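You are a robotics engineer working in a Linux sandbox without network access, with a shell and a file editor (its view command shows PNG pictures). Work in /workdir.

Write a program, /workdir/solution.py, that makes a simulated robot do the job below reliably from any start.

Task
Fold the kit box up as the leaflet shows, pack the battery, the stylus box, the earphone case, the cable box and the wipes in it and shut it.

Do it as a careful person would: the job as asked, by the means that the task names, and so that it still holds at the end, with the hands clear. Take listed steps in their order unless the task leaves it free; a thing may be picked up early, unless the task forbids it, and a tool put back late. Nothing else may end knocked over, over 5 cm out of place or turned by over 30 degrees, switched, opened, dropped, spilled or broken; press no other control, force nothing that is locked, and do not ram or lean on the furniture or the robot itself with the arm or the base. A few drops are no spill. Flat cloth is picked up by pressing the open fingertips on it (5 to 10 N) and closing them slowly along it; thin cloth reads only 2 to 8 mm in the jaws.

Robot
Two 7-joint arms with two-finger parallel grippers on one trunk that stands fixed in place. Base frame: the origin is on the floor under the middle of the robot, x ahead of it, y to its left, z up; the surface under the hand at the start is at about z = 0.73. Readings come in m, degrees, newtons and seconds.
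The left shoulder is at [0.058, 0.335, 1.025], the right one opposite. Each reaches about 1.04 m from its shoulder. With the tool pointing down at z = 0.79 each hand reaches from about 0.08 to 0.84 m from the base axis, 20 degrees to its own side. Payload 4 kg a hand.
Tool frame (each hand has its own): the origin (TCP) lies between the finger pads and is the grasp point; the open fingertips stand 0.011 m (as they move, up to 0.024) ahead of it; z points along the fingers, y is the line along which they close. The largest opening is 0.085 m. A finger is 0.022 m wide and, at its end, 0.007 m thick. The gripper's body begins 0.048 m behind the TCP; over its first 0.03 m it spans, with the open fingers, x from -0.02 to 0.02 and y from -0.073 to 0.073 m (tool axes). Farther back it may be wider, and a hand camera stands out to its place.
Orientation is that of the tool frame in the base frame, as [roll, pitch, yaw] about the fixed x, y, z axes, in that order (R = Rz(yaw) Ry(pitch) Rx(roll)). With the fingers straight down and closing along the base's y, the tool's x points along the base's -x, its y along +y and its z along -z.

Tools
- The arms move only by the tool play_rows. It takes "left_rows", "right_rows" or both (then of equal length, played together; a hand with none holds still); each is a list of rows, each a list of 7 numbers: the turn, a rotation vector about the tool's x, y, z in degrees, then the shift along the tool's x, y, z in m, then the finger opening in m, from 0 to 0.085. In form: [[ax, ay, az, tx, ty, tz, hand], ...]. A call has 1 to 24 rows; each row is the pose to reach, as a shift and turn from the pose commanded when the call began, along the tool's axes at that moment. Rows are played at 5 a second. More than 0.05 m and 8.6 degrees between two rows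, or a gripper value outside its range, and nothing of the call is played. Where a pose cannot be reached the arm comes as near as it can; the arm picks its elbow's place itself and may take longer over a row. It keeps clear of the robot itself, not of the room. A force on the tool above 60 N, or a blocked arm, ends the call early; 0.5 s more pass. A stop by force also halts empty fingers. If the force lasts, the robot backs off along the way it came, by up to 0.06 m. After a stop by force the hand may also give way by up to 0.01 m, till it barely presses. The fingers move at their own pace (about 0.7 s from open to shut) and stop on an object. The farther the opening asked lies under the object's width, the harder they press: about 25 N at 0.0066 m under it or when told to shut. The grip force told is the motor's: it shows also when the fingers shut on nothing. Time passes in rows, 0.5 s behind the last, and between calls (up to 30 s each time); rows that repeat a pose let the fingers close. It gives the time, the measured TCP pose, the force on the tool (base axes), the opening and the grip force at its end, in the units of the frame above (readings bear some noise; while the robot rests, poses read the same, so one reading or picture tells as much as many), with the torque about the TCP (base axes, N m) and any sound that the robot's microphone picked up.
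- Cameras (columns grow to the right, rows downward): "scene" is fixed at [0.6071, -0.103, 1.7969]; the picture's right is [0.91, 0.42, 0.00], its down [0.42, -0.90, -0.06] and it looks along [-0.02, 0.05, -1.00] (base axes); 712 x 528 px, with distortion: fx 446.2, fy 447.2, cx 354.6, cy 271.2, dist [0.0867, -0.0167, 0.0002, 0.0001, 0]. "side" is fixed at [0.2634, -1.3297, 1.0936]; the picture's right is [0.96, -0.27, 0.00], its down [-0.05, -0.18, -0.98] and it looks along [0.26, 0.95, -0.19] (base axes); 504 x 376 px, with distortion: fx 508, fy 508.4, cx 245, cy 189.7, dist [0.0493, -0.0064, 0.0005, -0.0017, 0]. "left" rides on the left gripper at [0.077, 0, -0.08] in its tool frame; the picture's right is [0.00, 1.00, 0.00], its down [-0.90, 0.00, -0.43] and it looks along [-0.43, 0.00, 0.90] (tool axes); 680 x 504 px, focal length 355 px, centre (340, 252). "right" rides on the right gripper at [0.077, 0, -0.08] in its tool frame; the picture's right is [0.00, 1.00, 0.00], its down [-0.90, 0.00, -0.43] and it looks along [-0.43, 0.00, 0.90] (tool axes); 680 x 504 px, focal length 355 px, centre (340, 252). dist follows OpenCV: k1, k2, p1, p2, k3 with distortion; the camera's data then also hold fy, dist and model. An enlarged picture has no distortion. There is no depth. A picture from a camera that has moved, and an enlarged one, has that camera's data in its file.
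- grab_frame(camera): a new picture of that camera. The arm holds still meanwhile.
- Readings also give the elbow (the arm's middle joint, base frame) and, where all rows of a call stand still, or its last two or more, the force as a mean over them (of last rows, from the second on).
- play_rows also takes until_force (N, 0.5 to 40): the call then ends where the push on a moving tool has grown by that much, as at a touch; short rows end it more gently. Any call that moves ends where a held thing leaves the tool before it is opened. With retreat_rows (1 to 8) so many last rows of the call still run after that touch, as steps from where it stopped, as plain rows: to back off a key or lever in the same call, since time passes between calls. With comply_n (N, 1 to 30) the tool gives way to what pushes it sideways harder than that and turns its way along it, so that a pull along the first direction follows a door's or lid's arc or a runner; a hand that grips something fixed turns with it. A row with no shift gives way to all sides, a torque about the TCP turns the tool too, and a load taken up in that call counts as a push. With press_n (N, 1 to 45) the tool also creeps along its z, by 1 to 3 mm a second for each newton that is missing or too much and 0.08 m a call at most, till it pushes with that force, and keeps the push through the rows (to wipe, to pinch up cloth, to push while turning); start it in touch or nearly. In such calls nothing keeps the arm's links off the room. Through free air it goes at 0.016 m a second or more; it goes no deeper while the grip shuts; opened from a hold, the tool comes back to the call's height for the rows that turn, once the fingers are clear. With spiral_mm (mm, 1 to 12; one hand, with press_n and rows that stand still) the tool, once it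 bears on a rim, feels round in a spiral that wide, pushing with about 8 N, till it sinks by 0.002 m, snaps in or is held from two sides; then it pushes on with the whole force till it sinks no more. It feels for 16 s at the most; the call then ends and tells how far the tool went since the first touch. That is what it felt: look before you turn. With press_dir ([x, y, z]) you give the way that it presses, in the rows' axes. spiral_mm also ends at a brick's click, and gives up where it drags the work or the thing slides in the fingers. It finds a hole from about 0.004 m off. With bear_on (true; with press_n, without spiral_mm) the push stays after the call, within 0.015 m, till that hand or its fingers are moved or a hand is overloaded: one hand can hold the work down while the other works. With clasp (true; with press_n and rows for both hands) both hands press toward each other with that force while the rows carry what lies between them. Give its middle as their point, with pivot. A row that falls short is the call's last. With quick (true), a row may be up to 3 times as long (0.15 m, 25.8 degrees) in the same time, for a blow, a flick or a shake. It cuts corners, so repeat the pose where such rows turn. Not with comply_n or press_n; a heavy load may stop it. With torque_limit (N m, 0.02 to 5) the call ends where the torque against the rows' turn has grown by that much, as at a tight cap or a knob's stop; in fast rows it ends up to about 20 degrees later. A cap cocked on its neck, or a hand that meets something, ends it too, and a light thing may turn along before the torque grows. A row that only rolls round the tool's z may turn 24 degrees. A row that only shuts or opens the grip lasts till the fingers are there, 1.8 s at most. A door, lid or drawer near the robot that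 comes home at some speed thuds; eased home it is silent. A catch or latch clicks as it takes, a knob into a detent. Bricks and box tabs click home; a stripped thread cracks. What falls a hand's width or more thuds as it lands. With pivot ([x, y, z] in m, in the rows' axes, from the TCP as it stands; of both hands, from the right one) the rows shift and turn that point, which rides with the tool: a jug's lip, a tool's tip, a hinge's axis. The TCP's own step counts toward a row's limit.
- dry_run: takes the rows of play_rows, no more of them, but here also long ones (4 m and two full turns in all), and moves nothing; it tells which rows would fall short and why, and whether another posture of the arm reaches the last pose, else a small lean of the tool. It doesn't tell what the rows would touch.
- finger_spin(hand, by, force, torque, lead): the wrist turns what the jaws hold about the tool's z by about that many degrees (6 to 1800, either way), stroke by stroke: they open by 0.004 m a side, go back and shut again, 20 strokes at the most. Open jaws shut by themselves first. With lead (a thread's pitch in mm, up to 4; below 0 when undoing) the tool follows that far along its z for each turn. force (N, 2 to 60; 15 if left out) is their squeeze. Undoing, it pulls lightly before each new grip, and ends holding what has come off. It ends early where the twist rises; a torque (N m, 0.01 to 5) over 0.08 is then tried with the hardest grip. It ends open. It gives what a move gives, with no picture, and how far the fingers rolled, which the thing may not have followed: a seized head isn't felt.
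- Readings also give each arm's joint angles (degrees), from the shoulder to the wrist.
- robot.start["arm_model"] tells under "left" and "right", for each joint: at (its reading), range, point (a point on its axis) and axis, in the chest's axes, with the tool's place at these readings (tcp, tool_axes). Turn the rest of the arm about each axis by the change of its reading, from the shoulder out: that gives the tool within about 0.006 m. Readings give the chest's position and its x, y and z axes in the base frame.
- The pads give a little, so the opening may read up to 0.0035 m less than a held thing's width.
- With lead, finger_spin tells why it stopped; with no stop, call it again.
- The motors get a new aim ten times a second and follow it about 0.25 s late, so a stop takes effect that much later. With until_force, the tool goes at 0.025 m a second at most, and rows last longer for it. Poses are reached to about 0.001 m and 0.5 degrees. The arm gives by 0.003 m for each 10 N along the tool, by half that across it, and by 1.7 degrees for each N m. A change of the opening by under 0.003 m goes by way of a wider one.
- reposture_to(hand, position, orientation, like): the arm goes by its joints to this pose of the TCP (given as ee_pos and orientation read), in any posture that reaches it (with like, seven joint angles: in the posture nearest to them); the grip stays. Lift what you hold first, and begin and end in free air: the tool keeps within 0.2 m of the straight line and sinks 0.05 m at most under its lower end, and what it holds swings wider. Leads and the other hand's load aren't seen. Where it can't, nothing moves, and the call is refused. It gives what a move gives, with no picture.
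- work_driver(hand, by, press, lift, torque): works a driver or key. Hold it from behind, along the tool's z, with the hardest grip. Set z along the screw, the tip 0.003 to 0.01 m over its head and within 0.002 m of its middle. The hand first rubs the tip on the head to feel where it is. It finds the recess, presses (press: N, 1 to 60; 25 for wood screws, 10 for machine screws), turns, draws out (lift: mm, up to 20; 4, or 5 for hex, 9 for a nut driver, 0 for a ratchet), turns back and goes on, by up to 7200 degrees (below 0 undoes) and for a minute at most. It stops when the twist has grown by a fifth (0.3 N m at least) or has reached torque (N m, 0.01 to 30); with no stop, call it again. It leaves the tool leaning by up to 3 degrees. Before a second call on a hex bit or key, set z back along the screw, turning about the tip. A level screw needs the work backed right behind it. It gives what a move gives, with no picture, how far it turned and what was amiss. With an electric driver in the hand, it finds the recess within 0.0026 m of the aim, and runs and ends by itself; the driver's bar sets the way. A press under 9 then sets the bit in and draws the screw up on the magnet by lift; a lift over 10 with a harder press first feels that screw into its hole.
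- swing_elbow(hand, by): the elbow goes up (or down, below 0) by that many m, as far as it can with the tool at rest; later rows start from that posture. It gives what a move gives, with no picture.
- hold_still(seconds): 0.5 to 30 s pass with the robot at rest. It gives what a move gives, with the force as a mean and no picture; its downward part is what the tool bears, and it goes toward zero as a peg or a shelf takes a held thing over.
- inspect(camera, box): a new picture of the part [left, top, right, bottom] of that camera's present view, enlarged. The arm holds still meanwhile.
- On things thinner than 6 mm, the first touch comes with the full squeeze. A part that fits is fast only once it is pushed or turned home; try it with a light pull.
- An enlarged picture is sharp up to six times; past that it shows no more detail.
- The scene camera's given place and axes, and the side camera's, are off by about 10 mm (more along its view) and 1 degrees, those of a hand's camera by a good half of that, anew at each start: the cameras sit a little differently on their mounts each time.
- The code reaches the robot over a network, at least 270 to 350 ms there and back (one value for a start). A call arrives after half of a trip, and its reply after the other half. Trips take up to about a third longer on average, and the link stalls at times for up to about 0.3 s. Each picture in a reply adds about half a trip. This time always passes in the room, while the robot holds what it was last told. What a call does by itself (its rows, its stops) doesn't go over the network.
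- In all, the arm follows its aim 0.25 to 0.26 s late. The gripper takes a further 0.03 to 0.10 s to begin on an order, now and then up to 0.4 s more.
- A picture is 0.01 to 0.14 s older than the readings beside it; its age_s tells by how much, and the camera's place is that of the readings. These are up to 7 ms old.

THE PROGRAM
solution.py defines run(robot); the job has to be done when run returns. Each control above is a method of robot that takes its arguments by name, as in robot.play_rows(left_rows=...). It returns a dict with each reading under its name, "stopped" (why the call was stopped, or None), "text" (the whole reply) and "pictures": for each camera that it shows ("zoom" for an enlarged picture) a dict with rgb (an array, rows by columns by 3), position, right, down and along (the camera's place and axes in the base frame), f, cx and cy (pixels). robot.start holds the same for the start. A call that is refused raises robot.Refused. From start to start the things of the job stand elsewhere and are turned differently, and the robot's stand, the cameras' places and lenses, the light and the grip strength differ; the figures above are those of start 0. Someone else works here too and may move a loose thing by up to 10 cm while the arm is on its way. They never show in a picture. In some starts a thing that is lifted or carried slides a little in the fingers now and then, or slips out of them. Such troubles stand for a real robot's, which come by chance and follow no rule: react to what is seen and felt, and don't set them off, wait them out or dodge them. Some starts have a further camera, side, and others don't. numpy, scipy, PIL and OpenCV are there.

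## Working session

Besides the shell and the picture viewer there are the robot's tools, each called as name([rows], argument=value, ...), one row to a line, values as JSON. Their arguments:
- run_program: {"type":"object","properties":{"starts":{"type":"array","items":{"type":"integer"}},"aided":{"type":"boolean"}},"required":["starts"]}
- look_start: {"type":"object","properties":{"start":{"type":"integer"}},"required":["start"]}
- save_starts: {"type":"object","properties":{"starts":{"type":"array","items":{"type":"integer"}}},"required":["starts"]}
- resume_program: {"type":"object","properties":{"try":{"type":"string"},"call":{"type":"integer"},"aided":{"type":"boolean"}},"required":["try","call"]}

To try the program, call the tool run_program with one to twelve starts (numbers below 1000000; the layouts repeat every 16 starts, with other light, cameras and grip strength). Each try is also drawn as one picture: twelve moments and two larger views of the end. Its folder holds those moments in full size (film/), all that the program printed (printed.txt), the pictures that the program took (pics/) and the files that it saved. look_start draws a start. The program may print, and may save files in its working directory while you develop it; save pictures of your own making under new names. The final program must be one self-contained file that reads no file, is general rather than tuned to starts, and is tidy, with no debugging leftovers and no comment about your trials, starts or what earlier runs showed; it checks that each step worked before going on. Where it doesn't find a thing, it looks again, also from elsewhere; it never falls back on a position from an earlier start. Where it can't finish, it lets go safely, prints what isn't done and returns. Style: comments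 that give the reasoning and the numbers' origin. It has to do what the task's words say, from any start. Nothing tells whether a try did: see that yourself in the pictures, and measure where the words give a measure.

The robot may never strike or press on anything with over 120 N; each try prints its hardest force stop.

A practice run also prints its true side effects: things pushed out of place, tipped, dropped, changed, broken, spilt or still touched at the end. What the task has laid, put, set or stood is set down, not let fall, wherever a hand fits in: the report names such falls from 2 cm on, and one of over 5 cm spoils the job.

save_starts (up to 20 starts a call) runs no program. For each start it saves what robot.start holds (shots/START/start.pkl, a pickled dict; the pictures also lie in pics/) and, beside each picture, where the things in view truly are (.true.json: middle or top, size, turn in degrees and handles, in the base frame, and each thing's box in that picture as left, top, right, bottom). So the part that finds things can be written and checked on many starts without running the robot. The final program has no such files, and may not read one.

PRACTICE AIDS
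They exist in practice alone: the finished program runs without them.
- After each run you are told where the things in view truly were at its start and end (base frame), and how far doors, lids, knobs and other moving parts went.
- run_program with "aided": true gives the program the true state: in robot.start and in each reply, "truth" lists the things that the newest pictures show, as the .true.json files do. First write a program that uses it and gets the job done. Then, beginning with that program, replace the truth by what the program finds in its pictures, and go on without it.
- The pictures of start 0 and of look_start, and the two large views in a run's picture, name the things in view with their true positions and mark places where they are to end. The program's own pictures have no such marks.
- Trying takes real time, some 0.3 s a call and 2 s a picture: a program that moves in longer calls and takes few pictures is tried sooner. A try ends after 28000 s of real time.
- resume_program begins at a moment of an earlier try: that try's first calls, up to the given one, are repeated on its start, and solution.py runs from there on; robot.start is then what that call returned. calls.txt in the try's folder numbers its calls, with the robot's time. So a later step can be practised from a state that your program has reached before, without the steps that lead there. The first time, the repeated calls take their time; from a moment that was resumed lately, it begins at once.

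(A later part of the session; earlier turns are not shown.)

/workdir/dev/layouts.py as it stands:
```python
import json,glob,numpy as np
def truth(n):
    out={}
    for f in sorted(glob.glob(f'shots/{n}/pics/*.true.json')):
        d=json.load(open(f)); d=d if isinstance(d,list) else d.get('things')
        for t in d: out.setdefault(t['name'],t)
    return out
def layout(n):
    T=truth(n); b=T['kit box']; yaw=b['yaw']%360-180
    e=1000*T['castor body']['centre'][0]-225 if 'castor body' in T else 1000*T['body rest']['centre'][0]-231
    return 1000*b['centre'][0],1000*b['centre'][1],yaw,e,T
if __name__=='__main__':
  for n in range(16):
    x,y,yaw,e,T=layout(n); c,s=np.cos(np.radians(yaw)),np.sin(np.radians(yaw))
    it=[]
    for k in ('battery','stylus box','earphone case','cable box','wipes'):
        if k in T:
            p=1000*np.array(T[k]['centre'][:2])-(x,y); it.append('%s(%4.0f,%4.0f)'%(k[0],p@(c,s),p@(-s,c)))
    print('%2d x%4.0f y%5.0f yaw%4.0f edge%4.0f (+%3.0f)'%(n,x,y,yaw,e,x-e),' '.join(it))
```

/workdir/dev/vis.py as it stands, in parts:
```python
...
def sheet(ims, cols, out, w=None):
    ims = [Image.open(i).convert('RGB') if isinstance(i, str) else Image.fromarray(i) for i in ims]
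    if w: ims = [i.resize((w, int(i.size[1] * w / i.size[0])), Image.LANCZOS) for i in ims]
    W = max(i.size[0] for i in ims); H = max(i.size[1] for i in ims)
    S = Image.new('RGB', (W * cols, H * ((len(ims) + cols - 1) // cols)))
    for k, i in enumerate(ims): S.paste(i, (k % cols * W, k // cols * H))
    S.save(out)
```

```bash
cd /workdir && cat src/c_fold.py
```

```text
# The blank as measured in the pictures. Box frame: origin under the floor's middle, X along the walls and
# away from the robot, Y toward the front wall. Creases lie in the middle of the 3 mm card.
CARD = 3.0
HALF_X, HALF_Y = 116.5, 76.5
WALL = 45.0
WALL_TOP = 6.6
EAR_Y = 73.0
INNER = 43.5
LID_X, LID_END = 113.0, -265.0
WING = 36.0
TUCK = 37.0
# The shut fingers are 12 mm thick and 22 mm wide at their end.
FACE = 6.0
# Where the left hand works the front wall: far enough from the middle to leave room for the right hand.
ROLL_X = -65.0
# Moment per mm of crease (N mm/mm): a peak as it breaks, at 15 to 20 degrees, then a plateau.
PEAK, PLATEAU = 1.45, 0.8


class Flap(namedtuple("Flap", "point inward height width")):
    """A flat flap: the place on its crease where it is worked, the way it folds, and its size."""

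    def at(self, inward, z):
        return vec(*self.point, z) + self.n * inward

    @property
    def n(self):
        return vec(*self.inward, 0)

    def along(self, angle):
        """From the crease to the free edge, with the flap folded by `angle`."""
        return -self.n * cos(angle) + UP * sin(angle)

    def back(self, angle):
        """The normal of its outer face."""
        return -self.n * sin(angle) - UP * cos(angle)


class Folder:
    """Folds the blank: one hand pins it to the table, the other works."""

    def __init__(self, arms, box, table_edge):
        self.arms, self.box, self.table_edge = arms, box, table_edge
        self.holder, self.anchor, self.pressure = None, None, 0.0

    def go(self, hand, *way, touching=False, **options):
        """Moves one hand. The holder renews its pressure and leans against the worker's push meanwhile."""
        ways, in_touch = {hand: way}, [hand] if touching else []
        if self.holder not in (None, hand):
            tip = self.tip(self.holder)
            ways[self.holder] = [STAY if point.tip is None else To(tip, load=self.brace(point.load)) for point in way]
            in_touch.append(self.holder)
        done = self.arms.move(self.box, ways, touching=in_touch, **options)
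        self.follow()
        return done

    def brace(self, load):
        """Pad on card holds 0.5 of the pressure and card on table 0.38; each takes about half the push."""
        push = -0.55 * np.asarray(load, float) * (1, 1, 0)
        return UP * self.pressure + push * min(1.0, 0.42 * self.pressure / max(np.linalg.norm(push), 1e-6))

    def both(self, left, right, **options):
        return self.arms.move(self.box, {"left": left, "right": right}, **options)

    def tip(self, hand):
        return self.box.to_local(self.arms.tip(hand))

    def force(self, hand):
        return self.arms.force(hand) @ self.box.axes

    def follow(self):
        """The pads grip the card better than the table does, so the blank goes where the holder goes."""
        if self.holder:
            tip = self.arms.tip(self.holder)
            self.box.origin[:2] += (tip - self.anchor)[:2]
            self.anchor = tip

    def leaning(self, hand, x, y, toward, least=15):
        """An attitude that bears on both pads and leans as far as it takes to reach the point."""
        for lean in range(least, 50):
            attitude = pointing(toward - 180, lean, toward)
            wrist = self.box.to_base((x, y, 40)) - 333 * self.box.axes @ attitude[:, 2]
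            if np.linalg.norm(wrist - SHOULDER[hand]) < 700:
                break
        return attitude

    def pin(self, hand, x, y, force, attitude=None):
        self.go(hand, To((x, y, 70), attitude, 0), To((x, y, 12)), To((x, y, CARD)))
        self.holder, self.anchor = hand, self.arms.tip(hand)
        self.go(hand, To((x, y, CARD), load=UP * 0.7 * force), STAY, step=7)
        self.pressure = force
        show(self, hand, "pin")

    def unpin(self, height=80):
        hand = self.holder
        tip = self.tip(hand)
        self.go(hand, To(tip, load=UP * 3), step=9, touching=True)
        self.holder = None
        self.go(hand, To(tip + UP * 10), To((*tip[:2], height)))

    def pry(self, hand, flap, leave=True):
        """Raises a flat flap by pushing on its cut edge and carrying the edge up by friction.

        Pad on edge holds half of the push, so the push is kept near three times the force that breaks
        the crease. Returns False if the fingertips did not find the edge.
        """
        n, need = flap.n, PEAK * flap.width / flap.height
        push = 6 + 2.1 * need
        self.pressure = push / 0.88 + need + 3
        edge = flap.at(-flap.height - FACE, 0)
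        out = edge - n * 8
        self.go(hand, To(out + UP * 70, opening=0), To(out + UP * 8))
        self.go(hand, To(out, load=UP * 4), To(edge, load=UP * 5 - n * 2), To(edge, load=UP * 5 - n * push), STAY, step=5)
        show(self, hand, "edge")
        tip = self.tip(hand)
        if tip[2] > 1.6 or -self.force(hand) @ n < 0.4 * push:
            self.go(hand, To(tip + UP * 8 - n * 5), To(out + UP * 30), step=15)
            return False
        self.box.origin += self.box.axes @ n * ((tip - edge) @ n)
        edge = self.tip(hand)
        arc = [To(edge, load=UP * 2 - n * push)]
        for angle, share in ((3, 0.4), (7, 0.7), (12, 0.9), (18, 1), (25, 0.95), (33, 0.8), (42, 0.7), (51, 0.6), (60, 0.6)):
            load = flap.along(angle) * push * min(1, 1.5 - angle / 65) + flap.back(angle) * need * share
            arc.append(To(edge + (n + flap.along(angle)) * flap.height, load=load))
        self.go(hand, *arc, step=8, touching=True)
        show(self, hand, "arc")
        if leave:
            tip = self.tip(hand)
            self.go(hand, To(tip - n * 8), To((*(out - n * 5)[:2], tip[2])), step=15)
        return True

    def crease(self, hand, flap, end, press, passes):
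        """Pushes a raised flap over to `end`; it springs back to about 0.55 of that, more with each pass."""
        radius = flap.height - 14
        force = PLATEAU * flap.width / radius

        def on(angle, load):
            corner = flap.at(0, CARD / 2) + flap.along(angle) * radius + flap.back(angle) * CARD / 2
            return To(corner - flap.n * FACE, load=flap.back(angle) * load)

        way = [To(flap.at(-flap.height - 19, 25)), To(flap.at(-flap.height - 19, 2))]
        for angle in (25, 45, 65, 88):
            tip = flap.at(-flap.height * cos(angle) - 10, 2.5 + 0.75 * flap.height * (sin(angle) - sin(25)))
            way.append(To(tip, load=flap.back(angle) * force * 0.6 * (angle > 25)))
        over = [on(angle, force) for angle in np.linspace(105, end, 2 + int(end - 105) // 16)]
        over += [on(end, force + press)] + [STAY] * 3
        self.go(hand, *way, *over, step=14)
        show(self, hand, "crease")
        folded = self.force(hand) @ flap.back(end) > 0.4 * (force + press)
        again = ([on(min(end - 15, 140), 1), on(105, 0)] + over[1:]) * (passes - 1) * int(folded)
        self.go(hand, *again, on(min(end - 15, 140), 1), on(100, 0), To(flap.at(-28, radius + 6)), To(flap.at(-28, 70)), step=16)
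        return folded

    def fold_flap(self, hand, flap, end, press=0.0, passes=1, aside=(0, 0)):
        moved = flap._replace(point=vec(*flap.point) + aside)
        for _ in range(4):
            if self.pry(hand, flap) and self.crease(hand, moved, end, press, passes):
                return
        raise Trouble("a flap could not be folded up")

    def fold_ear(self, hand, side, end, shift=0.0):
        """Squeezes an ear flat against its side wall, from where it springs back to square.

        The push starts low and far out on the ear, or the wall would give instead of the ear's crease. Then one
        finger carries the ear round while the other backs the wall. With the wall in the jaws, the blank
        can be slid away from the robot by `shift`.
        """
        low = 21 if end > 0 else 14

        def at(inward, past, z=low, opening=None):
            return To((side * (HALF_X - inward), end * (EAR_Y + past), z), opening=opening)

        self.go(hand, at(-40, 42, 70, 0), at(-40, 42))
        self.go(hand, at(-14, 42), at(2, 38), at(14, 29, 21), at(0, 24, 22, 48), STAY, at(0, -20, 24), To(opening=24),
                at(1.5, -20, 24, 3), STAY, STAY, step=15)
        show(self, hand, "squeeze"); see(self, "squeeze")
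        if abs(shift) > 3:
            self.unpin()
            self.go(hand, To(self.tip(hand) + vec(shift, 0, 0) @ self.box.axes), STAY, step=15, touching=True)
            self.box.origin[0] += shift
        self.go(hand, To(opening=24), at(0, -20, 24, 48), at(0, 24, 24), at(0, 24, 70), step=20)

    def near_side_spot(self):
        """Where along the near side to pry, and how much table lies in front of its edge there.

        The fingertips need 18 mm of table; short of that the middle is best, or else farther from the shoulder.
        """
        def margin(y):
            return self.box.to_base((-HALF_X - WALL, y, 0))[0] - self.table_edge

        def cost(y):
            span = np.linalg.norm((self.box.to_base((-175, y, 0)) - SHOULDER["right"])[:2])
            return 20 * max(0, 18 - margin(y)) + 2 * max(0, 262 - span) + abs(y)

        y = min(range(-45, 46, 5), key=cost)
        return y, margin(y)

    def raise_sides(self):
        """The side that has room to be pried goes first; the blank is then slid to make room for the other."""
        first = -1 if self.near_side_spot()[1] > 15 else 1
        for side in (first, -first):
            x, y = -40 * side, self.near_side_spot()[0] if side < 0 else 0
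            attitude = self.leaning("left", x, y, 90)
            self.both([To((x, y + 60, 100), attitude, 0)], [To((175 * side, -40, 100), pointing(90), 0)])
            self.pin("left", x, y, 22, attitude)
            self.fold_flap("right", Flap((side * HALF_X, y), (-side, 0), WALL, 2 * HALF_Y), 148, press=13, passes=3)
            see(self, "side")
            self.pressure = 20
            self.fold_ear("right", side, 1)
            see(self, "ear")
            if side != first:
                shift = 0
            elif side < 0:
                shift = min(0, self.table_edge + 165 - self.box.origin[0])
            else:
                shift = max(0, 26 - self.near_side_spot()[1])
            self.fold_ear("right", side, -1, shift)
            see(self, "ear")
            if self.holder:
                self.unpin()
            self.both([To((x, 150, 100)), To((0, 170, 100), pointing(-180))], [To((110 * side, -130, 100)), To((0, -130, 100))])
            self.measure()
        self.pin("right", 0, -50, 22, pointing(90, 22, -90))

    def raise_front(self):
        hand = "left"
        crest = WALL + WALL_TOP
        self.fold_flap(hand, Flap((0, HALF_Y + crest - 3), (0, -1), INNER + 3, 2 * HALF_X), 122)
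        self.go(hand, To((0, 135, 66), opening=60), STAY, STAY)
        self.go(hand, To((0, 133, 18)), To((0, 131, 18), opening=30), To((0, HALF_Y + crest, 18), opening=0), STAY, STAY,
                step=30)
        show(self, hand, "pinch"); see(self, "pinch")
        self.go(hand, *[To((0, HALF_Y + crest * cos(a), 18 + crest * sin(a)), load=(0, 7 * sin(a), -7 * cos(a)))
                        for a in range(10, 91, 10)], STAY, step=20)
        show(self, hand, "up"); see(self, "up")
        self.go(hand, To((0, 88, 68)), To((0, 98, 70), opening=44), To((0, 108, 110)))

    def roll_front(self):
        """One finger rolls the inner wall over and down while the other backs the front wall; then they close on it."""
        def lead(y, z, opening=36, load=(0, 0, 0)):
            return To((ROLL_X, y + opening / 2, z), opening=opening, load=load)

        self.go("left", lead(146, 110), lead(146, 62), lead(106, 68), lead(86, 76, load=(0, 3, 0)), step=30)
        self.go("left", lead(68, 76, load=(0, 4, 2)), lead(58, 67, load=(0, 4, 4)), lead(53, 55, load=(0, 2, 6)),
                lead(52, 43, load=(0, 0, 11)), STAY, step=8)
        show(self, "left", "over")
        self.go("left", lead(48, 40, 31, (0, 0, 10)), lead(48, 33, 31, (0, 0, 14)), STAY, step=5)
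        show(self, "left", "half")
        self.go("left", lead(56, 28, 23, (0, 0, 12)), STAY, lead(63, 23, 16, (0, 0, 7)), STAY, step=5)
        show(self, "left", "most")
        self.go("left", lead(70, 22, 5), STAY, STAY, step=5)
        show(self, "left", "shut")
        return self.arms.width("left") < 19

    def lock_front(self):
        """Presses the wall's top down till its two tabs click; that takes about 45 N."""
        self.unpin()
        top = vec(60, 70, 46)
        self.go("right", To(top + UP * 30), To(top + UP * 6), To(top, load=UP * 15), STAY)
        self.go("left", To((ROLL_X, 73, 24), opening=9), STAY, STAY)
        clicks = 0
        for force in (48, 52, 55, 55):
            self.both([To(self.tip("left") - UP * 4, load=UP * 8), STAY, STAY, STAY],
                      [To(self.tip("right") - UP * 3, load=UP * force), STAY, STAY, STAY], step=5, touching=SHOULDER)
            show(self, "right", "top"); show(self, "left", "   ")
            clicks += self.arms.now.get("heard", "").count("click")
            if clicks >= 2:
                break
        self.go("right", To(top + UP * 6), To(top + UP * 50), step=12)
        return clicks >= 2

    def slide(self, place):
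        """Slides the box to a new place by its front wall."""
        grip = To((ROLL_X, 73, 22), pointing(-180))
        self.go("left", grip, To(opening=0), STAY)
        self.box = place
        self.go("left", grip, STAY, step=15)
        self.go("left", To(opening=34), To((ROLL_X, 73, 100)))

    def azimuth(self, hand, x, y):
        """The direction from a point of the box to the hand's shoulder, in the box's frame."""
        out = self.box.to_local(SHOULDER[hand])[:2] - (x, y)
        return math.degrees(math.atan2(out[1], out[0]))

    def crease_lid_flaps(self):
        """Wings and tuck flap are creased while the table backs the lid; laid right over, they spring back to square."""
        for side in (1, -1, 0):
            x, y = (-45 * side, -165) if side else (-10, -185)
            attitude = self.leaning("left", x, y, min(115, self.azimuth("left", x, y)))
            if side:
                flap, heading, aside = Flap((side * LID_X, -185), (-side, 0), WING, 130), 90, (0, -30)
            else:
                flap, heading, aside = Flap((0, LID_END), (0, 1), TUCK, 210), 0, (50, 0)
            self.both([To((x, -40, 110), attitude, 0)], [To((150 * side, -290, 100), pointing(heading), 0)])
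            self.pin("left", x, y, 22, attitude)
            self.fold_flap("right", flap, 170, press=12, passes=2, aside=aside)
            see(self, "lid flap", at=(0, -130, 20))
            self.unpin()
            self.both([To((x, -20, 110))], [To((150 * side, -300, 100))])
            self.measure()

    def raise_back(self):
        """Back wall and lid go up as one panel, carried by their far corner like a flap by its edge."""
        self.pin("left", -20, 25, 22, self.leaning("left", -20, 25, 90, least=20))
        panel = Flap((0, -HALF_Y), (0, 1), -LID_END - HALF_Y + CARD / 2, 2 * HALF_X)
        self.pry("right", panel, leave=False)
        see(self, "pried", at=(0, -130, 20))
        way = [To(panel.at(-panel.height * cos(a) - FACE, panel.height * sin(a) - drop), load=(0, -2, 0))
               for a, drop in ((70, 9), (80, 15), (92, 18))]
        self.go("right", *way, STAY, STAY, step=12)
        show(self, "right", "back"); see(self, "back", at=(0, -130, 20))
        self.go("right", To((0, -170, 150)), To((0, -260, 110)), To((0, -300, 220)), step=25)
        self.unpin(120)
        see(self, "rest", at=(0, -130, 20))

    def shut_lid(self):
        def on(elevation, radius, back=0.0, load=(0, 0, 0)):
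            y = -HALF_Y - back + radius * cos(elevation) - CARD / 2 * sin(elevation) - FACE
            return To((35, y, WALL + CARD / 2 + radius * sin(elevation) + CARD / 2 * cos(elevation)), load=load)

        self.both([To((-75, 73, 100), pointing(-180), 34), To((-75, 73, 22)), To(opening=0)],
                  [To((35, -290, 220), pointing(0), 0), To((35, -270, 100))])
        self.go("right", To((35, -210, 115)), To((35, -150, 155)), on(90, 128), on(80, 128), on(72, 127), STAY, step=15)
        show(self, "right", "e72"); see(self, "e72")
        self.go("left", To(opening=24), To((-75, 76, 60)), To((-75, 115, 62), pointing(-180, 15, 90), 0),
                To((-75, 100, 20), pointing(-180, 30, 90)), To((-75, 87, 20)), step=25)
        see(self, "backed")
        for leg in ([on(60, 124), on(50, 121), on(40, 118)], [on(30, 118, 2), on(20, 118, 4)], [on(10, 118, 4, UP * 2)], [on(3, 118, 2, UP * 3)], [on(0, 120, 0, (0, -2, 8))], [on(0, 120, 0, (0, -4, 20))]):
            self.go("right", *leg, STAY, step=8)
            show(self, "right", "close"); see(self, "close")
        self.go("right", on(2, 120), To((35, 0, 150)), step=12)
        self.go("left", To((-75, 120, 30)), To((-75, 130, 120)))
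        see(self, "end")
```

```bash
cd /workdir && cat src/d_pack.py dev/dbg.py dev/e10.py dev/vis.py dev/mk dev/last
```

```text
# The things to pack, with their width, length and height, and where each goes: the middle in the box's frame
# and the direction of its length. Fingers need 17 mm beside a thing and 29 mm toward a wall, so the long things
# lie along the back, where the wall leans away, and the short ones in a row in front of them, 23 mm apart.
Thing = namedtuple("Thing", "name size place lengthwise")
THINGS = (Thing("battery", (44, 88, 19), (-53, -32), 0),
          Thing("stylus box", (24, 105, 17), (48, -40), 0),
          Thing("earphone case", (42, 52, 19), (-64, 26), 90),
          Thing("cable box", (38, 66, 18), (64, 17), 90),
          Thing("wipes", (40, 56, 17), (0, 25), 90))
# Headings that the last joint allows with some margin.
HEADINGS = {"left": (-205, 105), "right": (-95, 205)}
PARK = {"left": (400, 300, 270), "right": (400, -400, 290)}


def wrist_span(hand, tip, attitude):
    return np.linalg.norm(tip - 333 * attitude[:, 2] - SHOULDER[hand])


def plan_carry(thing, lying, box):
    """Chooses the hand, its headings at both ends, and the pitch that lets it reach both; the pitch has to be the
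    same at both ends for the thing to land flat."""
    plans = []
    start, end = lying.to_base((0, 0, 6)), box.to_base((*thing.place, 9))
    for hand, (low, high) in HEADINGS.items():
        picks = [h for h in lying.yaw + np.arange(-540, 541, 180) if low <= h <= high]
        drops = [h for h in box.yaw + thing.lengthwise + np.arange(-360, 361, 180) if low <= h <= high]
        for pick in picks:
            for drop in drops:
                for pitch in range(-24, 25, 4):
                    spans = [wrist_span(hand, tip, pointing(h, pitch, h + 180)) for tip, h in ((start, pick), (end, drop))]
                    beyond = [max(0, span - 705, 265 - span) for span in spans]
                    cost = 1.5 * beyond[0] + 6 * beyond[1] + abs(pitch) * (1 if pitch > 0 else 1.5) + abs(pick - drop) / 30
                    plans.append((cost + 10 * (hand == "right"), hand, pick, drop, pitch))
    return min(plans)[1:]


np.set_printoptions(suppress=True, linewidth=200)
_log = open("log.txt", "w")
def print(*a):
    _log.write(" ".join(str(x) for x in a) + "\n"); _log.flush()
SHORTN = {"left side": "LS", "right side": "RS", "left front ear": "LFE", "right front ear": "RFE", "left back ear": "LBE", "right back ear": "RBE", "front wall": "FW", "wall top": "WT", "inner wall": "IW", "back wall": "BW", "lid": "LID", "left lid wing": "LW", "right lid wing": "RW", "lid flap": "TF"}
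def truth_box(r):
    t = [t for t in r.get("truth", []) if t["name"] == "kit box"]
    if not t: return None
    t = t[0]; yaw = (t["yaw"] % 360) - 180
    ax = [np.array(k["axis"]) for k in r["truth"] if k["name"] in ("kit box front wall", "kit box wall top", "kit box inner wall", "kit box back wall", "kit box lid")]
    if ax:
        a = ax[0] * np.sign(ax[0] @ turn(UP, yaw)[:, 0]); yaw = (math.degrees(math.atan2(a[1], a[0])) + yaw) / 2
    return Frame(1000 * t["centre"][0], 1000 * t["centre"][1], yaw)
def show(f, hand, tag):
    print(tag, hand[0], np.round(f.tip(hand), 1), "F", np.round(f.force(hand), 1), "w%.1f" % f.arms.width(hand), (f.arms.now["stopped"] or "")[:30], "t%.0f" % f.arms.now["time"])
def zoom_at(robot, cam, p, half):
    c = robot.start["pictures"][cam] if cam in robot.start["pictures"] and cam not in SHOULDER else robot.grab_frame(camera=cam)["pictures"][cam]
    d = p / 1000 - c["position"]; z = d @ c["along"]
    u, v = c["f"] * (d @ c["right"]) / z + c["cx"], c["f"] * (d @ c["down"]) / z + c["cy"]
    w = half / 1000 / z * c["f"]; H, W = c["rgb"].shape[:2]
    return robot.inspect(camera=cam, box=[int(x) for x in (max(0, u - w), max(0, v - w * .74), min(W, u + w), min(H, v + w * .74))])
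def see(f, tag, cam="scene", half=200, at=(0, -20, 30)):
    robot = f.arms.robot
    r = robot.grab_frame(camera=cam) if cam in SHOULDER else zoom_at(robot, cam, f.box.to_base(at), half)
    b = truth_box(r)
    a = {t["name"][8:]: t["now"] for t in r.get("truth", []) if "now" in t and t["name"].startswith("kit box")}
    print("   ", tag, " ".join("%s=%.0f" % (SHORTN.get(k, k), v) for k, v in sorted(a.items())), "" if b is None else "err %s %.1f" % (np.round(f.box.to_local(b.origin)[:2]), b.yaw - f.box.yaw))
_play0 = Arms._play
def _play1(self, poses, options):
    try: return _play0(self, poses, options)
    finally:
        for k, v in self.now.items():
            if "sound" in k or "heard" in k or "micro" in k: print("SOUND", k, v)
        if "click" in self.now["text"]: print("CLICK", [l for l in self.now["text"].splitlines() if "click" in l], [k for k in self.now if "click" in str(self.now[k]) + k])
        if self.now["stopped"] and "until_force" not in options: print("STOP", self.now["stopped"])
Arms._play = _play1
def run(robot):
    try: job(robot)
    except Trouble as e: print("TROUBLE", e)
def truth_edge(r):
    for t in r["truth"]:
        if t["name"] == "castor body": return 1000 * t["centre"][0] - 225
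        if t["name"] == "body rest": return 1000 * t["centre"][0] - 231
def _measure(self):
    r = zoom_at(self.arms.robot, "scene", self.box.to_base((0, -20, 30)), 200); b = truth_box(r)
    if b is None: print("no truth"); return
    print("    measure: err %s %.1f" % (np.round(self.box.to_local(b.origin)[:2]), b.yaw - self.box.yaw))
    self.box.origin, self.box.yaw = b.origin, b.yaw
Folder.measure = _measure
def resume(robot, edge, holder=None, pressure=20):
    arms = Arms(robot); r = robot.grab_frame(camera="scene"); f = Folder(arms, truth_box(r), edge)
    for h in SHOULDER:
        F = arms.force(h)
        if np.linalg.norm(F) > 3: arms.aim[h] = (arms.aim[h][0] - arms.give(h, arms.tip(h)) @ F, arms.aim[h][1])
    if holder: f.holder, f.anchor, f.pressure = holder, arms.tip(holder), pressure
    return f
def dry(f, hand, *way):
    arms = f.arms; keep = arms.wanted[hand]
    goals = arms._goals(hand, way, f.box, False)[1:]; arms.wanted[hand] = keep
    p0, a0 = arms.aim[hand]
    rows = [[*Rotation.from_matrix(a0.T @ a).as_rotvec(degrees=True).tolist(), *(a0.T @ (p - p0) / 1000).tolist(), o / 1000] for p, a, o in goals]
    return arms.robot.dry_run(**{hand + "_rows": rows})["text"][:160].replace("\n", " | ")
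def truth_thing(robot, name):
    for t in robot.grab_frame(camera="scene")["truth"] + robot.start["truth"]:
        if t["name"] == name: return Frame(1000 * t["centre"][0], 1000 * t["centre"][1], t["yaw"] + 90)
def swing(arms, hand, tip, h0, h1, pitch=0, opening=None, start=None):
    start = arms.tip(hand) - UP * TABLE if start is None else start
    n = max(1, math.ceil(abs(h1 - h0) / 90))
    return [To(start + (np.array(tip) - start) * k / n, pointing(h0 + (h1 - h0) * k / n, pitch, h0 + (h1 - h0) * k / n + 180), opening) for k in range(1, n + 1)]
def heading_now(arms, hand):
    a = arms.pose(hand)[1]; h = math.degrees(math.atan2(a[1, 0], a[0, 0])); lo, hi = HEADINGS[hand]
    return min((h - 360, h, h + 360), key=lambda v: abs(v - (lo + hi) / 2))
def pack(f):
    arms, base = f.arms, Frame()
    last = None
    for thing in THINGS:
        lying = truth_thing(arms.robot, thing.name)
        hand, pick, drop, pitch = plan_carry(thing, lying, f.box); print(thing.name, hand, pick, drop, pitch)
        other = "left" if hand == "right" else "right"
        if hand != last: arms.move(base, {other: [To((*arms.tip(other)[:2], 240)), To(PARK[other])], hand: [To((*arms.tip(hand)[:2], 240 if hand == "right" else 120))]})
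        last = hand
        x, y = lying.origin[:2]; w = thing.size[0]
        arms.move(base, {hand: swing(arms, hand, (x, y, 120 if hand == "left" else 200), heading_now(arms, hand), pick, pitch, w + 22) + [To((x, y, 35))]})
        F0 = arms.force(hand)
        arms.move(base, {hand: [To((x, y, 4)), To(opening=w - 8), STAY]}, step=15); print("  grip", arms.width(hand), np.round(arms.tip(hand) - (x, y, TABLE), 1))
        arms.move(base, {hand: [To((x, y, 30)), To((x, y, 90)), STAY, STAY, STAY, STAY]}, step=25); print("  lifted", arms.width(hand), np.round(arms.force(hand), 2))
        p = f.box.to_base((*thing.place, 0)) - UP * TABLE
        arms.move(base, {hand: swing(arms, hand, p + UP * 90, pick, drop, pitch) + [To(p + UP * 55)]})
        arms.move(base, {hand: [To(p + UP * 14), To(p + UP * 7), STAY]}, step=15); print("  down", np.round(f.tip(hand), 1), np.round(f.force(hand), 1))
        arms.move(base, {hand: [To(opening=w + 7), To(p + UP * 30), To(p + UP * 100)]}, step=25)
    arms.move(base, {"left": swing(arms, "left", (f.box.origin[0] - 70, f.box.origin[1] + 200, 150), heading_now(arms, "left"), -180), "right": [To((*arms.tip("right")[:2], 260))] + swing(arms, "right", (f.box.origin[0], f.box.origin[1] - 290, 260), heading_now(arms, "right"), 0, start=vec(*arms.tip("right")[:2], 260))})
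    f.measure()
    for t in arms.robot.grab_frame(camera="scene")["truth"]:
        if t["name"] in [k.name for k in THINGS]: print(t["name"], np.round(f.box.to_local(1000 * np.array(t["centre"]))), t["yaw"], t["tilt"])
def lid_part(f):
    yaw = f.box.yaw; front = f.box.to_base((0, HALF_Y, 0))
    f.go("right", To((60, -120, 110)), To((150, -250, 110), pointing(90)))
    f.slide(Frame(np.clip(480, f.table_edge + 180, f.table_edge + 212), front[1] - HALF_Y + max(0, 45 - abs(yaw)), 0))
    f.go("left", To((0, 100, 110), pointing(-110)))
    f.measure()
    f.crease_lid_flaps(); f.raise_back(); pack(f); f.shut_lid()
def job(robot):
    f = resume(robot, 399); arms = f.arms
    arms.wanted = {"left": arms.pose("left")[1], "right": f.box.axes @ pointing(0)}
    tip = f.tip("left"); keep = Arms.give
    for name, C in (("coupled", 0.28), ("straight", 0.0)):
        Arms.give = staticmethod(lambda hand, point, C=C: (lambda ax: ax @ np.array([[0.7, 0, C], [0, 0.78, 0], [C, 0, 0.7]]) @ ax.T)(turn(UP, math.degrees(math.atan2(*(point - SHOULDER[hand])[1::-1])))))
        for load in (20, 28, 34, 40, 46, 52):
            g = arms._goals("left", [To(tip, load=UP * load)], f.box, False)[-1]
            f.go("left", To(tip, load=UP * load), STAY, step=12)
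            p, a = arms.pose("left")
            print(name, load, np.round(g[0] - p, 1), "%.1f" % np.linalg.norm(g[0] - p), "ang %.1f" % np.degrees(Rotation.from_matrix(g[1] @ a.T).magnitude()), np.round(arms.force("left"), 1), np.round(f.tip("left"), 1), arms.now["stopped"])
            if arms.now["stopped"]: print(arms.now["text"][:700]); break
        f.go("left", To(tip + UP * 5), STAY)
    Arms.give = staticmethod(keep)
    f.both([To((-10, -150, 90)), To((-20, 0, 110))], [To((0, -325, 80))]); f.measure()
    f.raise_back(); pack(f); f.shut_lid()
import json, numpy as np, cv2
from PIL import Image
def load(path):
    d = json.load(open(path.replace('.png', '.json')))
    for k in ('position', 'right', 'down', 'along'): d[k] = np.array(d[k], float)
    d['rgb'] = np.array(Image.open(path).convert('RGB'))
    return d
def project(c, P):
    d = np.asarray(P, float) - c['position']
    z = d @ c['along']; x = d @ c['right'] / z; y = d @ c['down'] / z
    if 'dist' in c:
        k1, k2, p1, p2, k3 = c['dist']; r2 = x * x + y * y; s = 1 + k1 * r2 + k2 * r2 ** 2 + k3 * r2 ** 3
        x, y = x * s + 2 * p1 * x * y + p2 * (r2 + 2 * x * x), y * s + p1 * (r2 + 2 * y * y) + 2 * p2 * x * y
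    return np.stack([c['f'] * x + c['cx'], c.get('fy', c['f']) * y + c['cy']], -1)
def ortho(c, o, ex, ey, xr, yr, res):
    xs = np.arange(xr[0], xr[1], res); ys = np.arange(yr[0], yr[1], res)
    X, Y = np.meshgrid(xs, ys)
    P = np.asarray(o) + X[..., None] * ex + Y[..., None] * ey
    uv = project(c, P).astype(np.float32) - 0.5
    return cv2.remap(c['rgb'], uv[..., 0], uv[..., 1], cv2.INTER_CUBIC)
def sheet(ims, cols, out, w=None):
    ims = [Image.open(i).convert('RGB') if isinstance(i, str) else Image.fromarray(i) for i in ims]
    if w: ims = [i.resize((w, int(i.size[1] * w / i.size[0])), Image.LANCZOS) for i in ims]
    W = max(i.size[0] for i in ims); H = max(i.size[1] for i in ims)
    S = Image.new('RGB', (W * cols, H * ((len(ims) + cols - 1) // cols)))
    for k, i in enumerate(ims): S.paste(i, (k % cols * W, k // cols * H))
    S.save(out)
#!/bin/bash
cd /workdir; cat src/*.py dev/dbg.py dev/$1.py > solution.py; python3 -c "import ast;ast.parse(open('solution.py').read())"; date
#!/bin/bash
# logs of all starts of the last run; $1 = lines from the end
cd /workdir; n=$(ls runs | tail -1 | cut -c1-3)
for d in runs/${n}_*; do echo "== $d"; sed -E 's/ [A-Z]+=-?0\b//g' $d/log.txt | tail -${1:-200} | cut -c1-200; tail -8 $d/printed.txt; done
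```

View /workdir/start0/pics/000_scene.png

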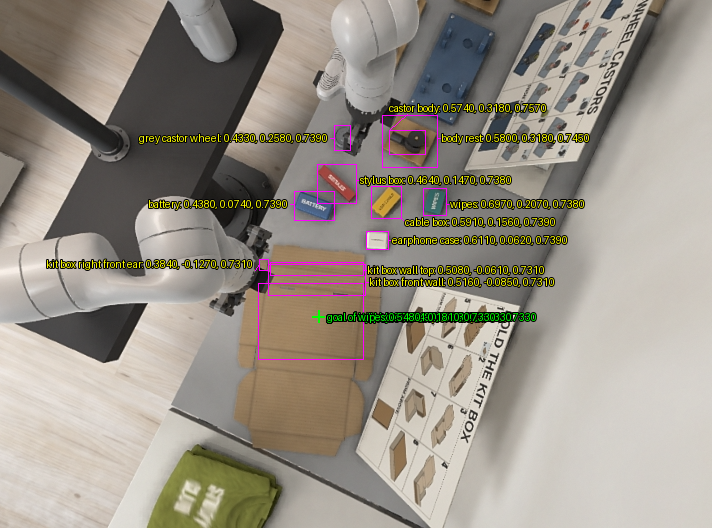

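```bash
cd /workdir && dev/last 70; ls runs/027_start12 runs/027_start12/pics | head -60; tail -30 runs/027_start12/calls.txt | cut -c1-150; python3 dev/layouts.py
```

```text
== runs/027_start12
left_gripper_width: 0.0001
left_finger_force: 29.0
left_joint angles: [40.3, 74.9, -31.3, 50.4, 43.3, 21.9, -10.7]
left_elbow: [0.3742, 0.0695, 1.1355]
right_ee_pos: [0.5872, -0.5058, 0.7836]
right_orientation: [-179.9, -0.1, 1.1]
right_ft_force: [0.5, 0.4, 0.1]
right_wrist_torque: [0.01, 0.02, 0.0]
right_gripper_width: 0.0002
right_finger_force: 31.1
right_joint angles: [-34.8, 53.5, -30.2, 81.0, 30.1, 53.5, -2.1]
right_elbow: [0.3345, -0.5297, 1.2768]
left joints allow a turn about the tool's z of: [200.0, -220.0]
chest position: 
straight 20 [ -1.1   2.1 -13.5] 13.7 ang 0.9 [-2.   3.6 11.6] [  -6.3 -188.8    2.4] None
straight 28 [ -2.    3.5 -18.9] 19.3 ang 1.2 [-3.9  5.4 15.8] [  -5.4 -190.3    2.2] None
straight 34 [ -2.7   4.4 -23.1] 23.7 ang 1.4 [-4.7  5.8 19.5] [  -4.7 -191.3    2.3] None
straight 40 [ -3.1   4.7 -27.2] 27.8 ang 1.5 [-5.2  6.8 22.4] [  -4.4 -191.7    2.2] None
straight 46 [ -3.7   5.7 -31.4] 32.1 ang 1.8 [-6.8  8.2 27.5] [  -3.8 -192.8    2.2] None
straight 52 [ -4.5   6.2 -35.6] 36.4 ang 2.0 [-6.5  9.4 32. ] [  -3.  -193.3    2.2] None
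    measure: err [ 2. -3.] 0.0
pin l [-20.3  21.4   2.6] F [ 0.9 -3.5 13. ] w0.1  t381
edge r [   0.3 -275.6   -0.1] F [ -1.  -10.5   6.7] w0.2  t386
arc r [  -1.6 -172.6  160.8] F [-1.4  0.  -0.1] w0.2  t394
    pried FW=89 IW=89 LBE=96 LS=90 RBE=101 RFE=90 RS=90 WT=90 err [-0.  2.] 0.0
back r [ -1.3 -74.2 169.7] F [-0.1 -0.8  0.4] w0.2  t398
    back FW=89 IW=89 LBE=96 LS=90 RBE=101 RFE=90 RS=90 WT=90 err [-0.  2.] 0.0
    rest FW=89 IW=89 LBE=96 LS=90 RBE=101 RFE=90 RS=90 WT=90 err [-0.  2.] 0.0
battery right -24.0 1.0728814190875517 0
  grip 44.0 [ 0.7 -1.3  0.9]
  lifted 44.0 [ 0.   0.6 -1.3]
  down [-52.6 -33.7   8.6] [ 0.3 -0.4  0.5]
stylus box right 198.0 181.07288141908757 0
  grip 23.599999999999998 [-0.6 -0.6  0.1]
  lifted 23.599999999999998 [-0.6 -0.5 -0.3]
  down [ 47.7 -40.6   6.5] [-0.1  1.  -0.9]
earphone case left -11.0 -88.92711858091245 20
  grip 42.1 [ 3.1  0.  -0. ]
  lifted 42.1 [ 0.3  0.3 -0.5]
  down [-63.7  26.7   6.7] [-0.2 -0.1 -0.4]
cable box right 45.0 91.07288141908755 4
  grip 37.8 [-0.9  0.1  0.9]
  lifted 37.8 [0.4 0.1 0.1]
  down [64.4 15.2  7.8] [ 0.4 -0.   0.1]
wipes left -86.0 -88.92711858091245 16
  grip 39.9 [ 1.1 -1.4 -0.1]
  lifted 39.9 [ 0.5 -0.3 -1. ]
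  down [ 0.6 23.3  5.7] [ 0.3 -0.   0.3]
    measure: err [-0.  2.] 0.0
battery [-53. -36.  12.] -88.0 0
stylus box [ 48. -43.  11.] 91.0 0
earphone case [-64.  27.  12.] -178.0 0
cable box [64. 14. 12.] -179.0 0
wipes [ 0. 22. 11.] 1.0 0
e72 r [ 36.1 -46.4 167.1] F [-0.2 -0.5  0.3] w0.0  t531
    e72 FW=90 IW=90 LBE=96 LS=90 RBE=101 RFE=90 RS=90 WT=90 err [ 1. -2.] 0.0
    backed FW=89 IW=90 LBE=96 LS=90 RBE=101 RFE=90 RS=90 WT=89 err [ 1. -2.] 0.0
close r [ 35.9   5.8 122.6] F [ 0.2 -0.   0.2] w0.0  t539
    close FW=89 IW=90 LBE=96 LS=90 RBE=101 RFE=90 RS=90 WT=89 err [ 1. -2.] 0.0
close r [35.4 23.1 87.7] F [-0.8 -0.5  0.3] w0.0  t543
    close FW=89 IW=90 LBE=96 LS=90 RBE=101 RFE=90 RS=90 WT=89 err [ 1. -2.] 0.0
close r [34.4 30.  66.9] F [-0.8 -0.5  0.4] w0.0  t546
    close FW=89 IW=90 LBE=96 LS=90 RBE=101 RFE=90 RS=90 WT=89 err [ 1. -2.] 0.0
close r [34.9 34.5 52.7] F [0.2 0.6 0.4] w0.0  t548
    close FW=89 IW=90 LBE=96 LS=90 RBE=101 RFE=90 RS=90 WT=89 err [ 1. -2.] 0.0
close r [32.7 40.  43. ] F [0.  0.  0.5] w0.0  t551
    close FW=89 IW=90 LBE=96 LS=90 RBE=101 RFE=90 RS=90 WT=89 err [ 1. -2.] 0.0
close r [31.1 39.4 35.6] F [ 0.1 -1.   0.9] w0.0  t554
    close FW=89 IW=90 LBE=96 LS=90 RBE=101 RFE=90 RS=90 WT=89 err [ 1. -2.] 0.0
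    end FW=89 IW=90 LBE=96 LS=90 RBE=101 RFE=90 RS=90 WT=89 err [ 1. -2.] 0.0
runs/027_start12:
calls.txt
film
film.png
log.txt
pics
printed.txt
solution.py

runs/027_start12/pics:
192_scene.json
192_scene.png
209_scene.json
209_scene.png
210_zoom.json
210_zoom.png
217_scene.json
217_scene.png
218_zoom.json
218_zoom.png
220_scene.json
220_scene.png
221_zoom.json
221_zoom.png
225_scene.json
225_scene.png
226_zoom.json
226_zoom.png
227_scene.json
227_scene.png
235_scene.json
235_scene.png
243_scene.json
243_scene.png
251_scene.json
251_scene.png
259_scene.json
259_scene.png
268_scene.json
268_scene.png
269_zoom.json
269_zoom.png
270_scene.json
270_scene.png
273_scene.json
273_scene.png
274_zoom.json
274_zoom.png
276_scene.json
276_scene.png
277_zoom.json
277_zoom.png
279_scene.json
279_scene.png
280_zoom.json
280_zoom.png
282_scene.json
282_scene.png
283_zoom.json
283_zoom.png
231 523.0 s grab_frame
232 526.5 s play_rows
233 531.4 s play_rows
234 531.7 s grab_frame
235 532.3 s inspect
236 535.1 s play_rows
237 535.4 s grab_frame
238 536.0 s inspect
239 539.3 s play_rows
240 539.7 s grab_frame
241 540.2 s inspect
242 542.7 s play_rows
243 543.1 s grab_frame
244 543.6 s inspect
245 545.5 s play_rows
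246 545.9 s grab_frame
247 546.6 s inspect
248 548.2 s play_rows
249 548.6 s grab_frame
250 549.2 s inspect
251 550.9 s play_rows
252 551.3 s grab_frame
253 551.9 s inspect
254 553.5 s play_rows
255 553.8 s grab_frame
256 554.4 s inspect
257 557.7 s play_rows
258 559.3 s play_rows
259 559.7 s grab_frame
260 560.2 s inspect
 0 x 548 y -179 yaw  19 edge 349 (+199) b( -22, 275) s(  27, 336) e( 138, 207) c( 150, 303) w( 267, 316)
 1 x 535 y -252 yaw -15 edge 349 (+186) b(-161, 247) s(-256, 346) e( -43, 241) c(-116, 346) w(  58, 263)
 2 x 407 y -140 yaw  25 edge 199 (+208) b(  21, 274) s( -45, 339) e( 131, 208) c( 178, 300) w( 227, 193)
 3 x 402 y -209 yaw  14 edge 199 (+203) b( 235, 335) s( -91, 252) e( -13, 239) c( 107, 363) w( 183, 210)
 4 x 476 y -128 yaw   2 edge 249 (+227) b(-147, 222) s(-200, 332) e(  48, 325) c(  19, 238) w( 116, 240)
 5 x 458 y -152 yaw  24 edge 299 (+159) b( 102, 232) s(  15, 300) e( 264, 200) c( 205, 262) w( 158, 342)
 6 x 478 y  -38 yaw  -6 edge 299 (+179) b(-108, 196) s(-117, 297) e(  13, 239) c( -13, 336) w(  94, 276)
 7 x 422 y -123 yaw  -5 edge 249 (+173) b( -91, 244) s(-104, 323) e(  31, 296) c(  20, 392) w( 151, 379)
 8 x 446 y  -60 yaw -10 edge 299 (+147) b( -95, 230) s( -81, 338) e(  25, 382) c( 132, 345) w(  34, 276)
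 9 x 531 y -107 yaw  -4 edge 349 (+182) b( -80, 237) s(-135, 302) e(  54, 264) c( -22, 389) w( 179, 250)
10 x 500 y -119 yaw  13 edge 299 (+201) b( -57, 293) s( -42, 372) e(  41, 284) c( 170, 366) w( 162, 229)
11 x 430 y  -67 yaw   3 edge 249 (+181) b(-146, 252) s( -57, 360) e(  -5, 225) c( 141, 383) w(  34, 296)
12 x 600 y -242 yaw   3 edge 399 (+201) b(-111, 238) s( -80, 328) e( 161, 177) c(  47, 324) w( 162, 306)
13 x 491 y -204 yaw  -3 edge 349 (+142) b(-102, 223) s( -42, 320) e(  81, 267) c( 160, 373) w( 151, 245)
14 x 559 y -154 yaw   0 edge 399 (+160) b( -96, 211) s( -89, 292) e(  37, 262) c( 117, 239) w( 160, 173)
15 x 460 y  -90 yaw  17 edge 299 (+161) b(  35, 274) s( -39, 284) e( 113, 250) c( 214, 264) w( 209, 166)
```

```bash
cd /workdir && python3 -c "
import sys; sys.path.insert(0,'dev')
from vis import *
sheet(['runs/027_start12/pics/%s_zoom.png'%n for n in (210,269)],2,'tmp.png',700)
"; ls runs/027_start12/film pics; head -30 runs/027_start12/printed.txt | cut -c1-300
```

```text
pics:
a.png
b.png
m0.png
m1.png
m2.png
m3.png

runs/027_start12/film:
00_210s.png
01_251s.png
02_299s.png
03_353s.png
04_377s.png
05_407s.png
06_429s.png
07_496s.png
08_532s.png
09_543s.png
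10_551s.png
11_561s.png
```

View /workdir/tmp.png

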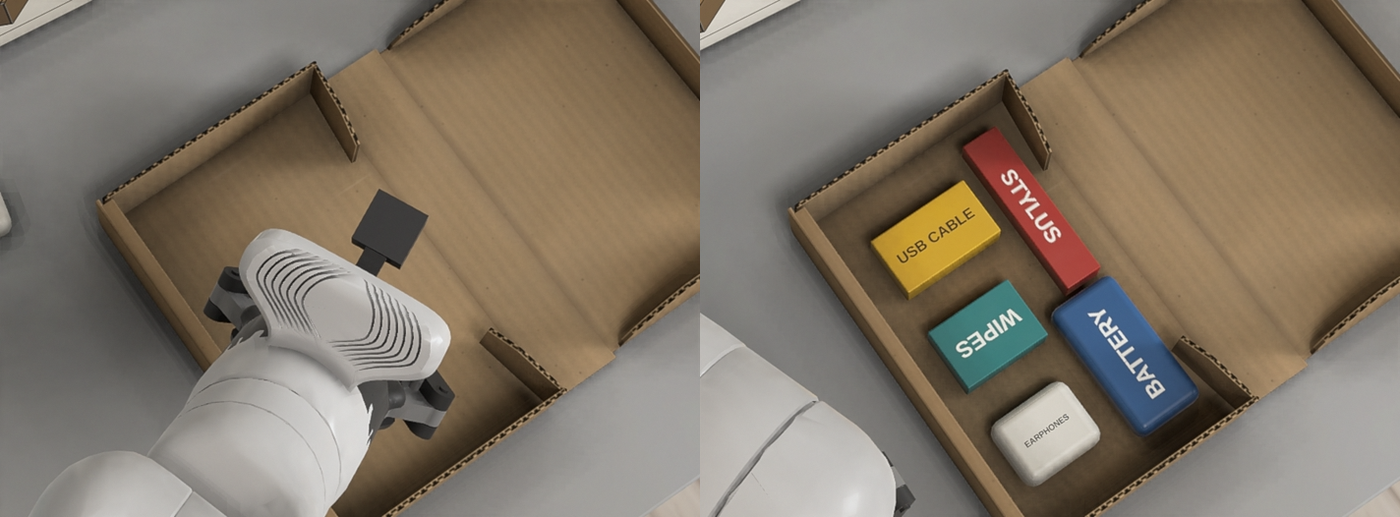

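```bash
cd /workdir && sed -E 's/ [A-Z]+=-?0\b//g' runs/026_start12/log.txt | cut -c1-170; grep -n "" runs/026_start12/calls.txt | sed -n '85,100p;140,156p' | cut -c1-120; sed -E 's/ [A-Z]+=-?0\b//g' runs/027_start12/log.txt | head -8 | cut -c1-200
```

```text
    measure: err [0. 0.] 0.0
pin l [ -44.9 -164.5    2.7] F [ 2.  -1.7  8.9] w0.0  t232
edge r [ 153.1 -185.1   -0.1] F [19.2 -0.5  2.8] w0.2  t236
arc r [ 139.7 -185.1   29.9] F [ 9.4 -2.6  5.2] w0.2  t239
crease r [  95.5 -214.7    5.1] F [ 1.1 -1.6 11.3] w0.2  t246
    lid flap LBE=96 LW=96 LS=90 RBE=101 RS=90 err [ 2. -1.] 0.0
    measure: err [2. 0.] 0.0
pin l [  45.3 -164.8    2.5] F [ 2.3 -2.7  9.9] w0.0  t266
STOP stopped in row 9 (left hand): the arm was blocked; the commanded pose is now the measured one
edge r [-154.7 -188.1   -0.1] F [-1.9  0.2  0.2] w0.2 stopped in row 9 (left hand):  t272
STOP stopped in row 9 (left hand): the arm was blocked; the commanded pose is now the measured one
edge r [-154.3 -184.9   -0.3] F [-1.8 -0.7  2.2] w0.2 stopped in row 9 (left hand):  t278
edge r [-153.  -184.    -0.2] F [-12.6   1.8   2.1] w0.2  t284
STOP stopped in row 10 (left hand): the arm was blocked; the commanded pose is now the measured one
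arc r [-140.3 -184.4   27.3] F [ 0.6 -0.8  0.1] w0.2 stopped in row 10 (left hand): t288
crease r [ -98.9 -214.4    4.2] F [ 2.8 -0.5 13.1] w0.2  t294
    lid flap LBE=96 LW=96 LS=90 RBE=101 RW=95 RS=90 err [-4. -2.] 1.1
    measure: err [-4. -2.] 1.1
pin l [  -7.9 -186.6    2.4] F [ 2.8 -2.9  9.1] w0.0  t314
edge r [  -3.3 -305.8   -0. ] F [  0.1 -18.3   5.8] w0.2  t319
STOP stopped in row 10 (left hand): the arm was blocked; the commanded pose is now the measured one
arc r [  -2.7 -288.1   30.6] F [-0.5  0.3 -0.9] w0.2 stopped in row 10 (left hand): t322
STOP stopped in row 21 (left hand): the arm was blocked; the commanded pose is now the measured one
crease r [  48.9 -247.3    6.6] F [-2.2 -1.1  3.6] w0.2 stopped in row 21 (left hand): t330
STOP stopped in row 4 (left hand): the arm was blocked; the commanded pose is now the measured one
edge r [  -0.5 -294.7   -0.2] F [-0.1 -5.   8.1] w0.2  t338
STOP stopped in row 4 (left hand): the arm was blocked; the commanded pose is now the measured one
edge r [  -1.3 -289.3   -0.3] F [-0.1 -3.1  7.6] w0.2  t344
STOP stopped in row 4 (left hand): the arm was blocked; the commanded pose is now the measured one
edge r [  -2.2 -291.3    0.2] F [ 1.3 -4.   7.3] w0.2  t351
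STOP stopped in row 4 (left hand): the arm was blocked; the commanded pose is now the measured one
TROUBLE a flap could not be folded up
85:85 206.3 s play_rows
86:86 206.8 s grab_frame
87:87 207.5 s inspect
88:88 210.3 s play_rows
89:89 212.4 s play_rows
90:90 212.7 s grab_frame
91:91 215.7 s play_rows
92:92 218.2 s play_rows
93:93 220.1 s play_rows
94:94 221.8 s play_rows
95:95 224.6 s play_rows
96:96 225.0 s grab_frame
97:97 225.6 s inspect
98:98 228.0 s play_rows
99:99 230.1 s play_rows
100:100 231.7 s play_rows
140:140 318.8 s play_rows
141:141 322.2 s play_rows
142:142 323.9 s play_rows
143:143 329.5 s play_rows
144:144 332.2 s play_rows
145:145 334.3 s play_rows
146:146 337.8 s play_rows
147:147 339.9 s play_rows
148:148 341.4 s play_rows
149:149 344.3 s play_rows
150:150 346.6 s play_rows
151:151 348.1 s play_rows
152:152 350.9 s play_rows
153:153 353.1 s play_rows
coupled 20 [ -3.2   4.2 -13.5] 14.5 ang 1.2 [ 0.5 -1.6 11.1] [  -7.6 -186.5    2.5] None
coupled 28 [ -4.5   5.9 -18.9] 20.3 ang 1.6 [ 1.7 -2.7 14.8] [  -7.5 -186.5    2.3] None
coupled 34 [ -5.4   7.2 -23. ] 24.7 ang 1.9 [ 0.1 -1.6 20.4] [  -7.5 -186.5    2.2] None
coupled 40 [ -6.3   8.5 -27.1] 29.1 ang 2.3 [ 1.3 -3.2 22.3] [  -7.5 -186.5    2.2] None
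coupled 46 [ -7.1   9.6 -31.2] 33.4 ang 2.8 [ 0.9 -4.  25.5] [  -7.6 -186.4    2.1] None
STOP stopped in row 2 (left hand): the arm was blocked; the commanded pose is now the measured one
coupled 52 [ -7.8  10.2 -36. ] 38.2 ang 3.2 [ 0.4 -1.3  3.2] [  -7.8 -185.7    2.8] stopped in row 2 (left hand): the arm was blocked; the commanded pose is now the measured one
time: 362.0
```

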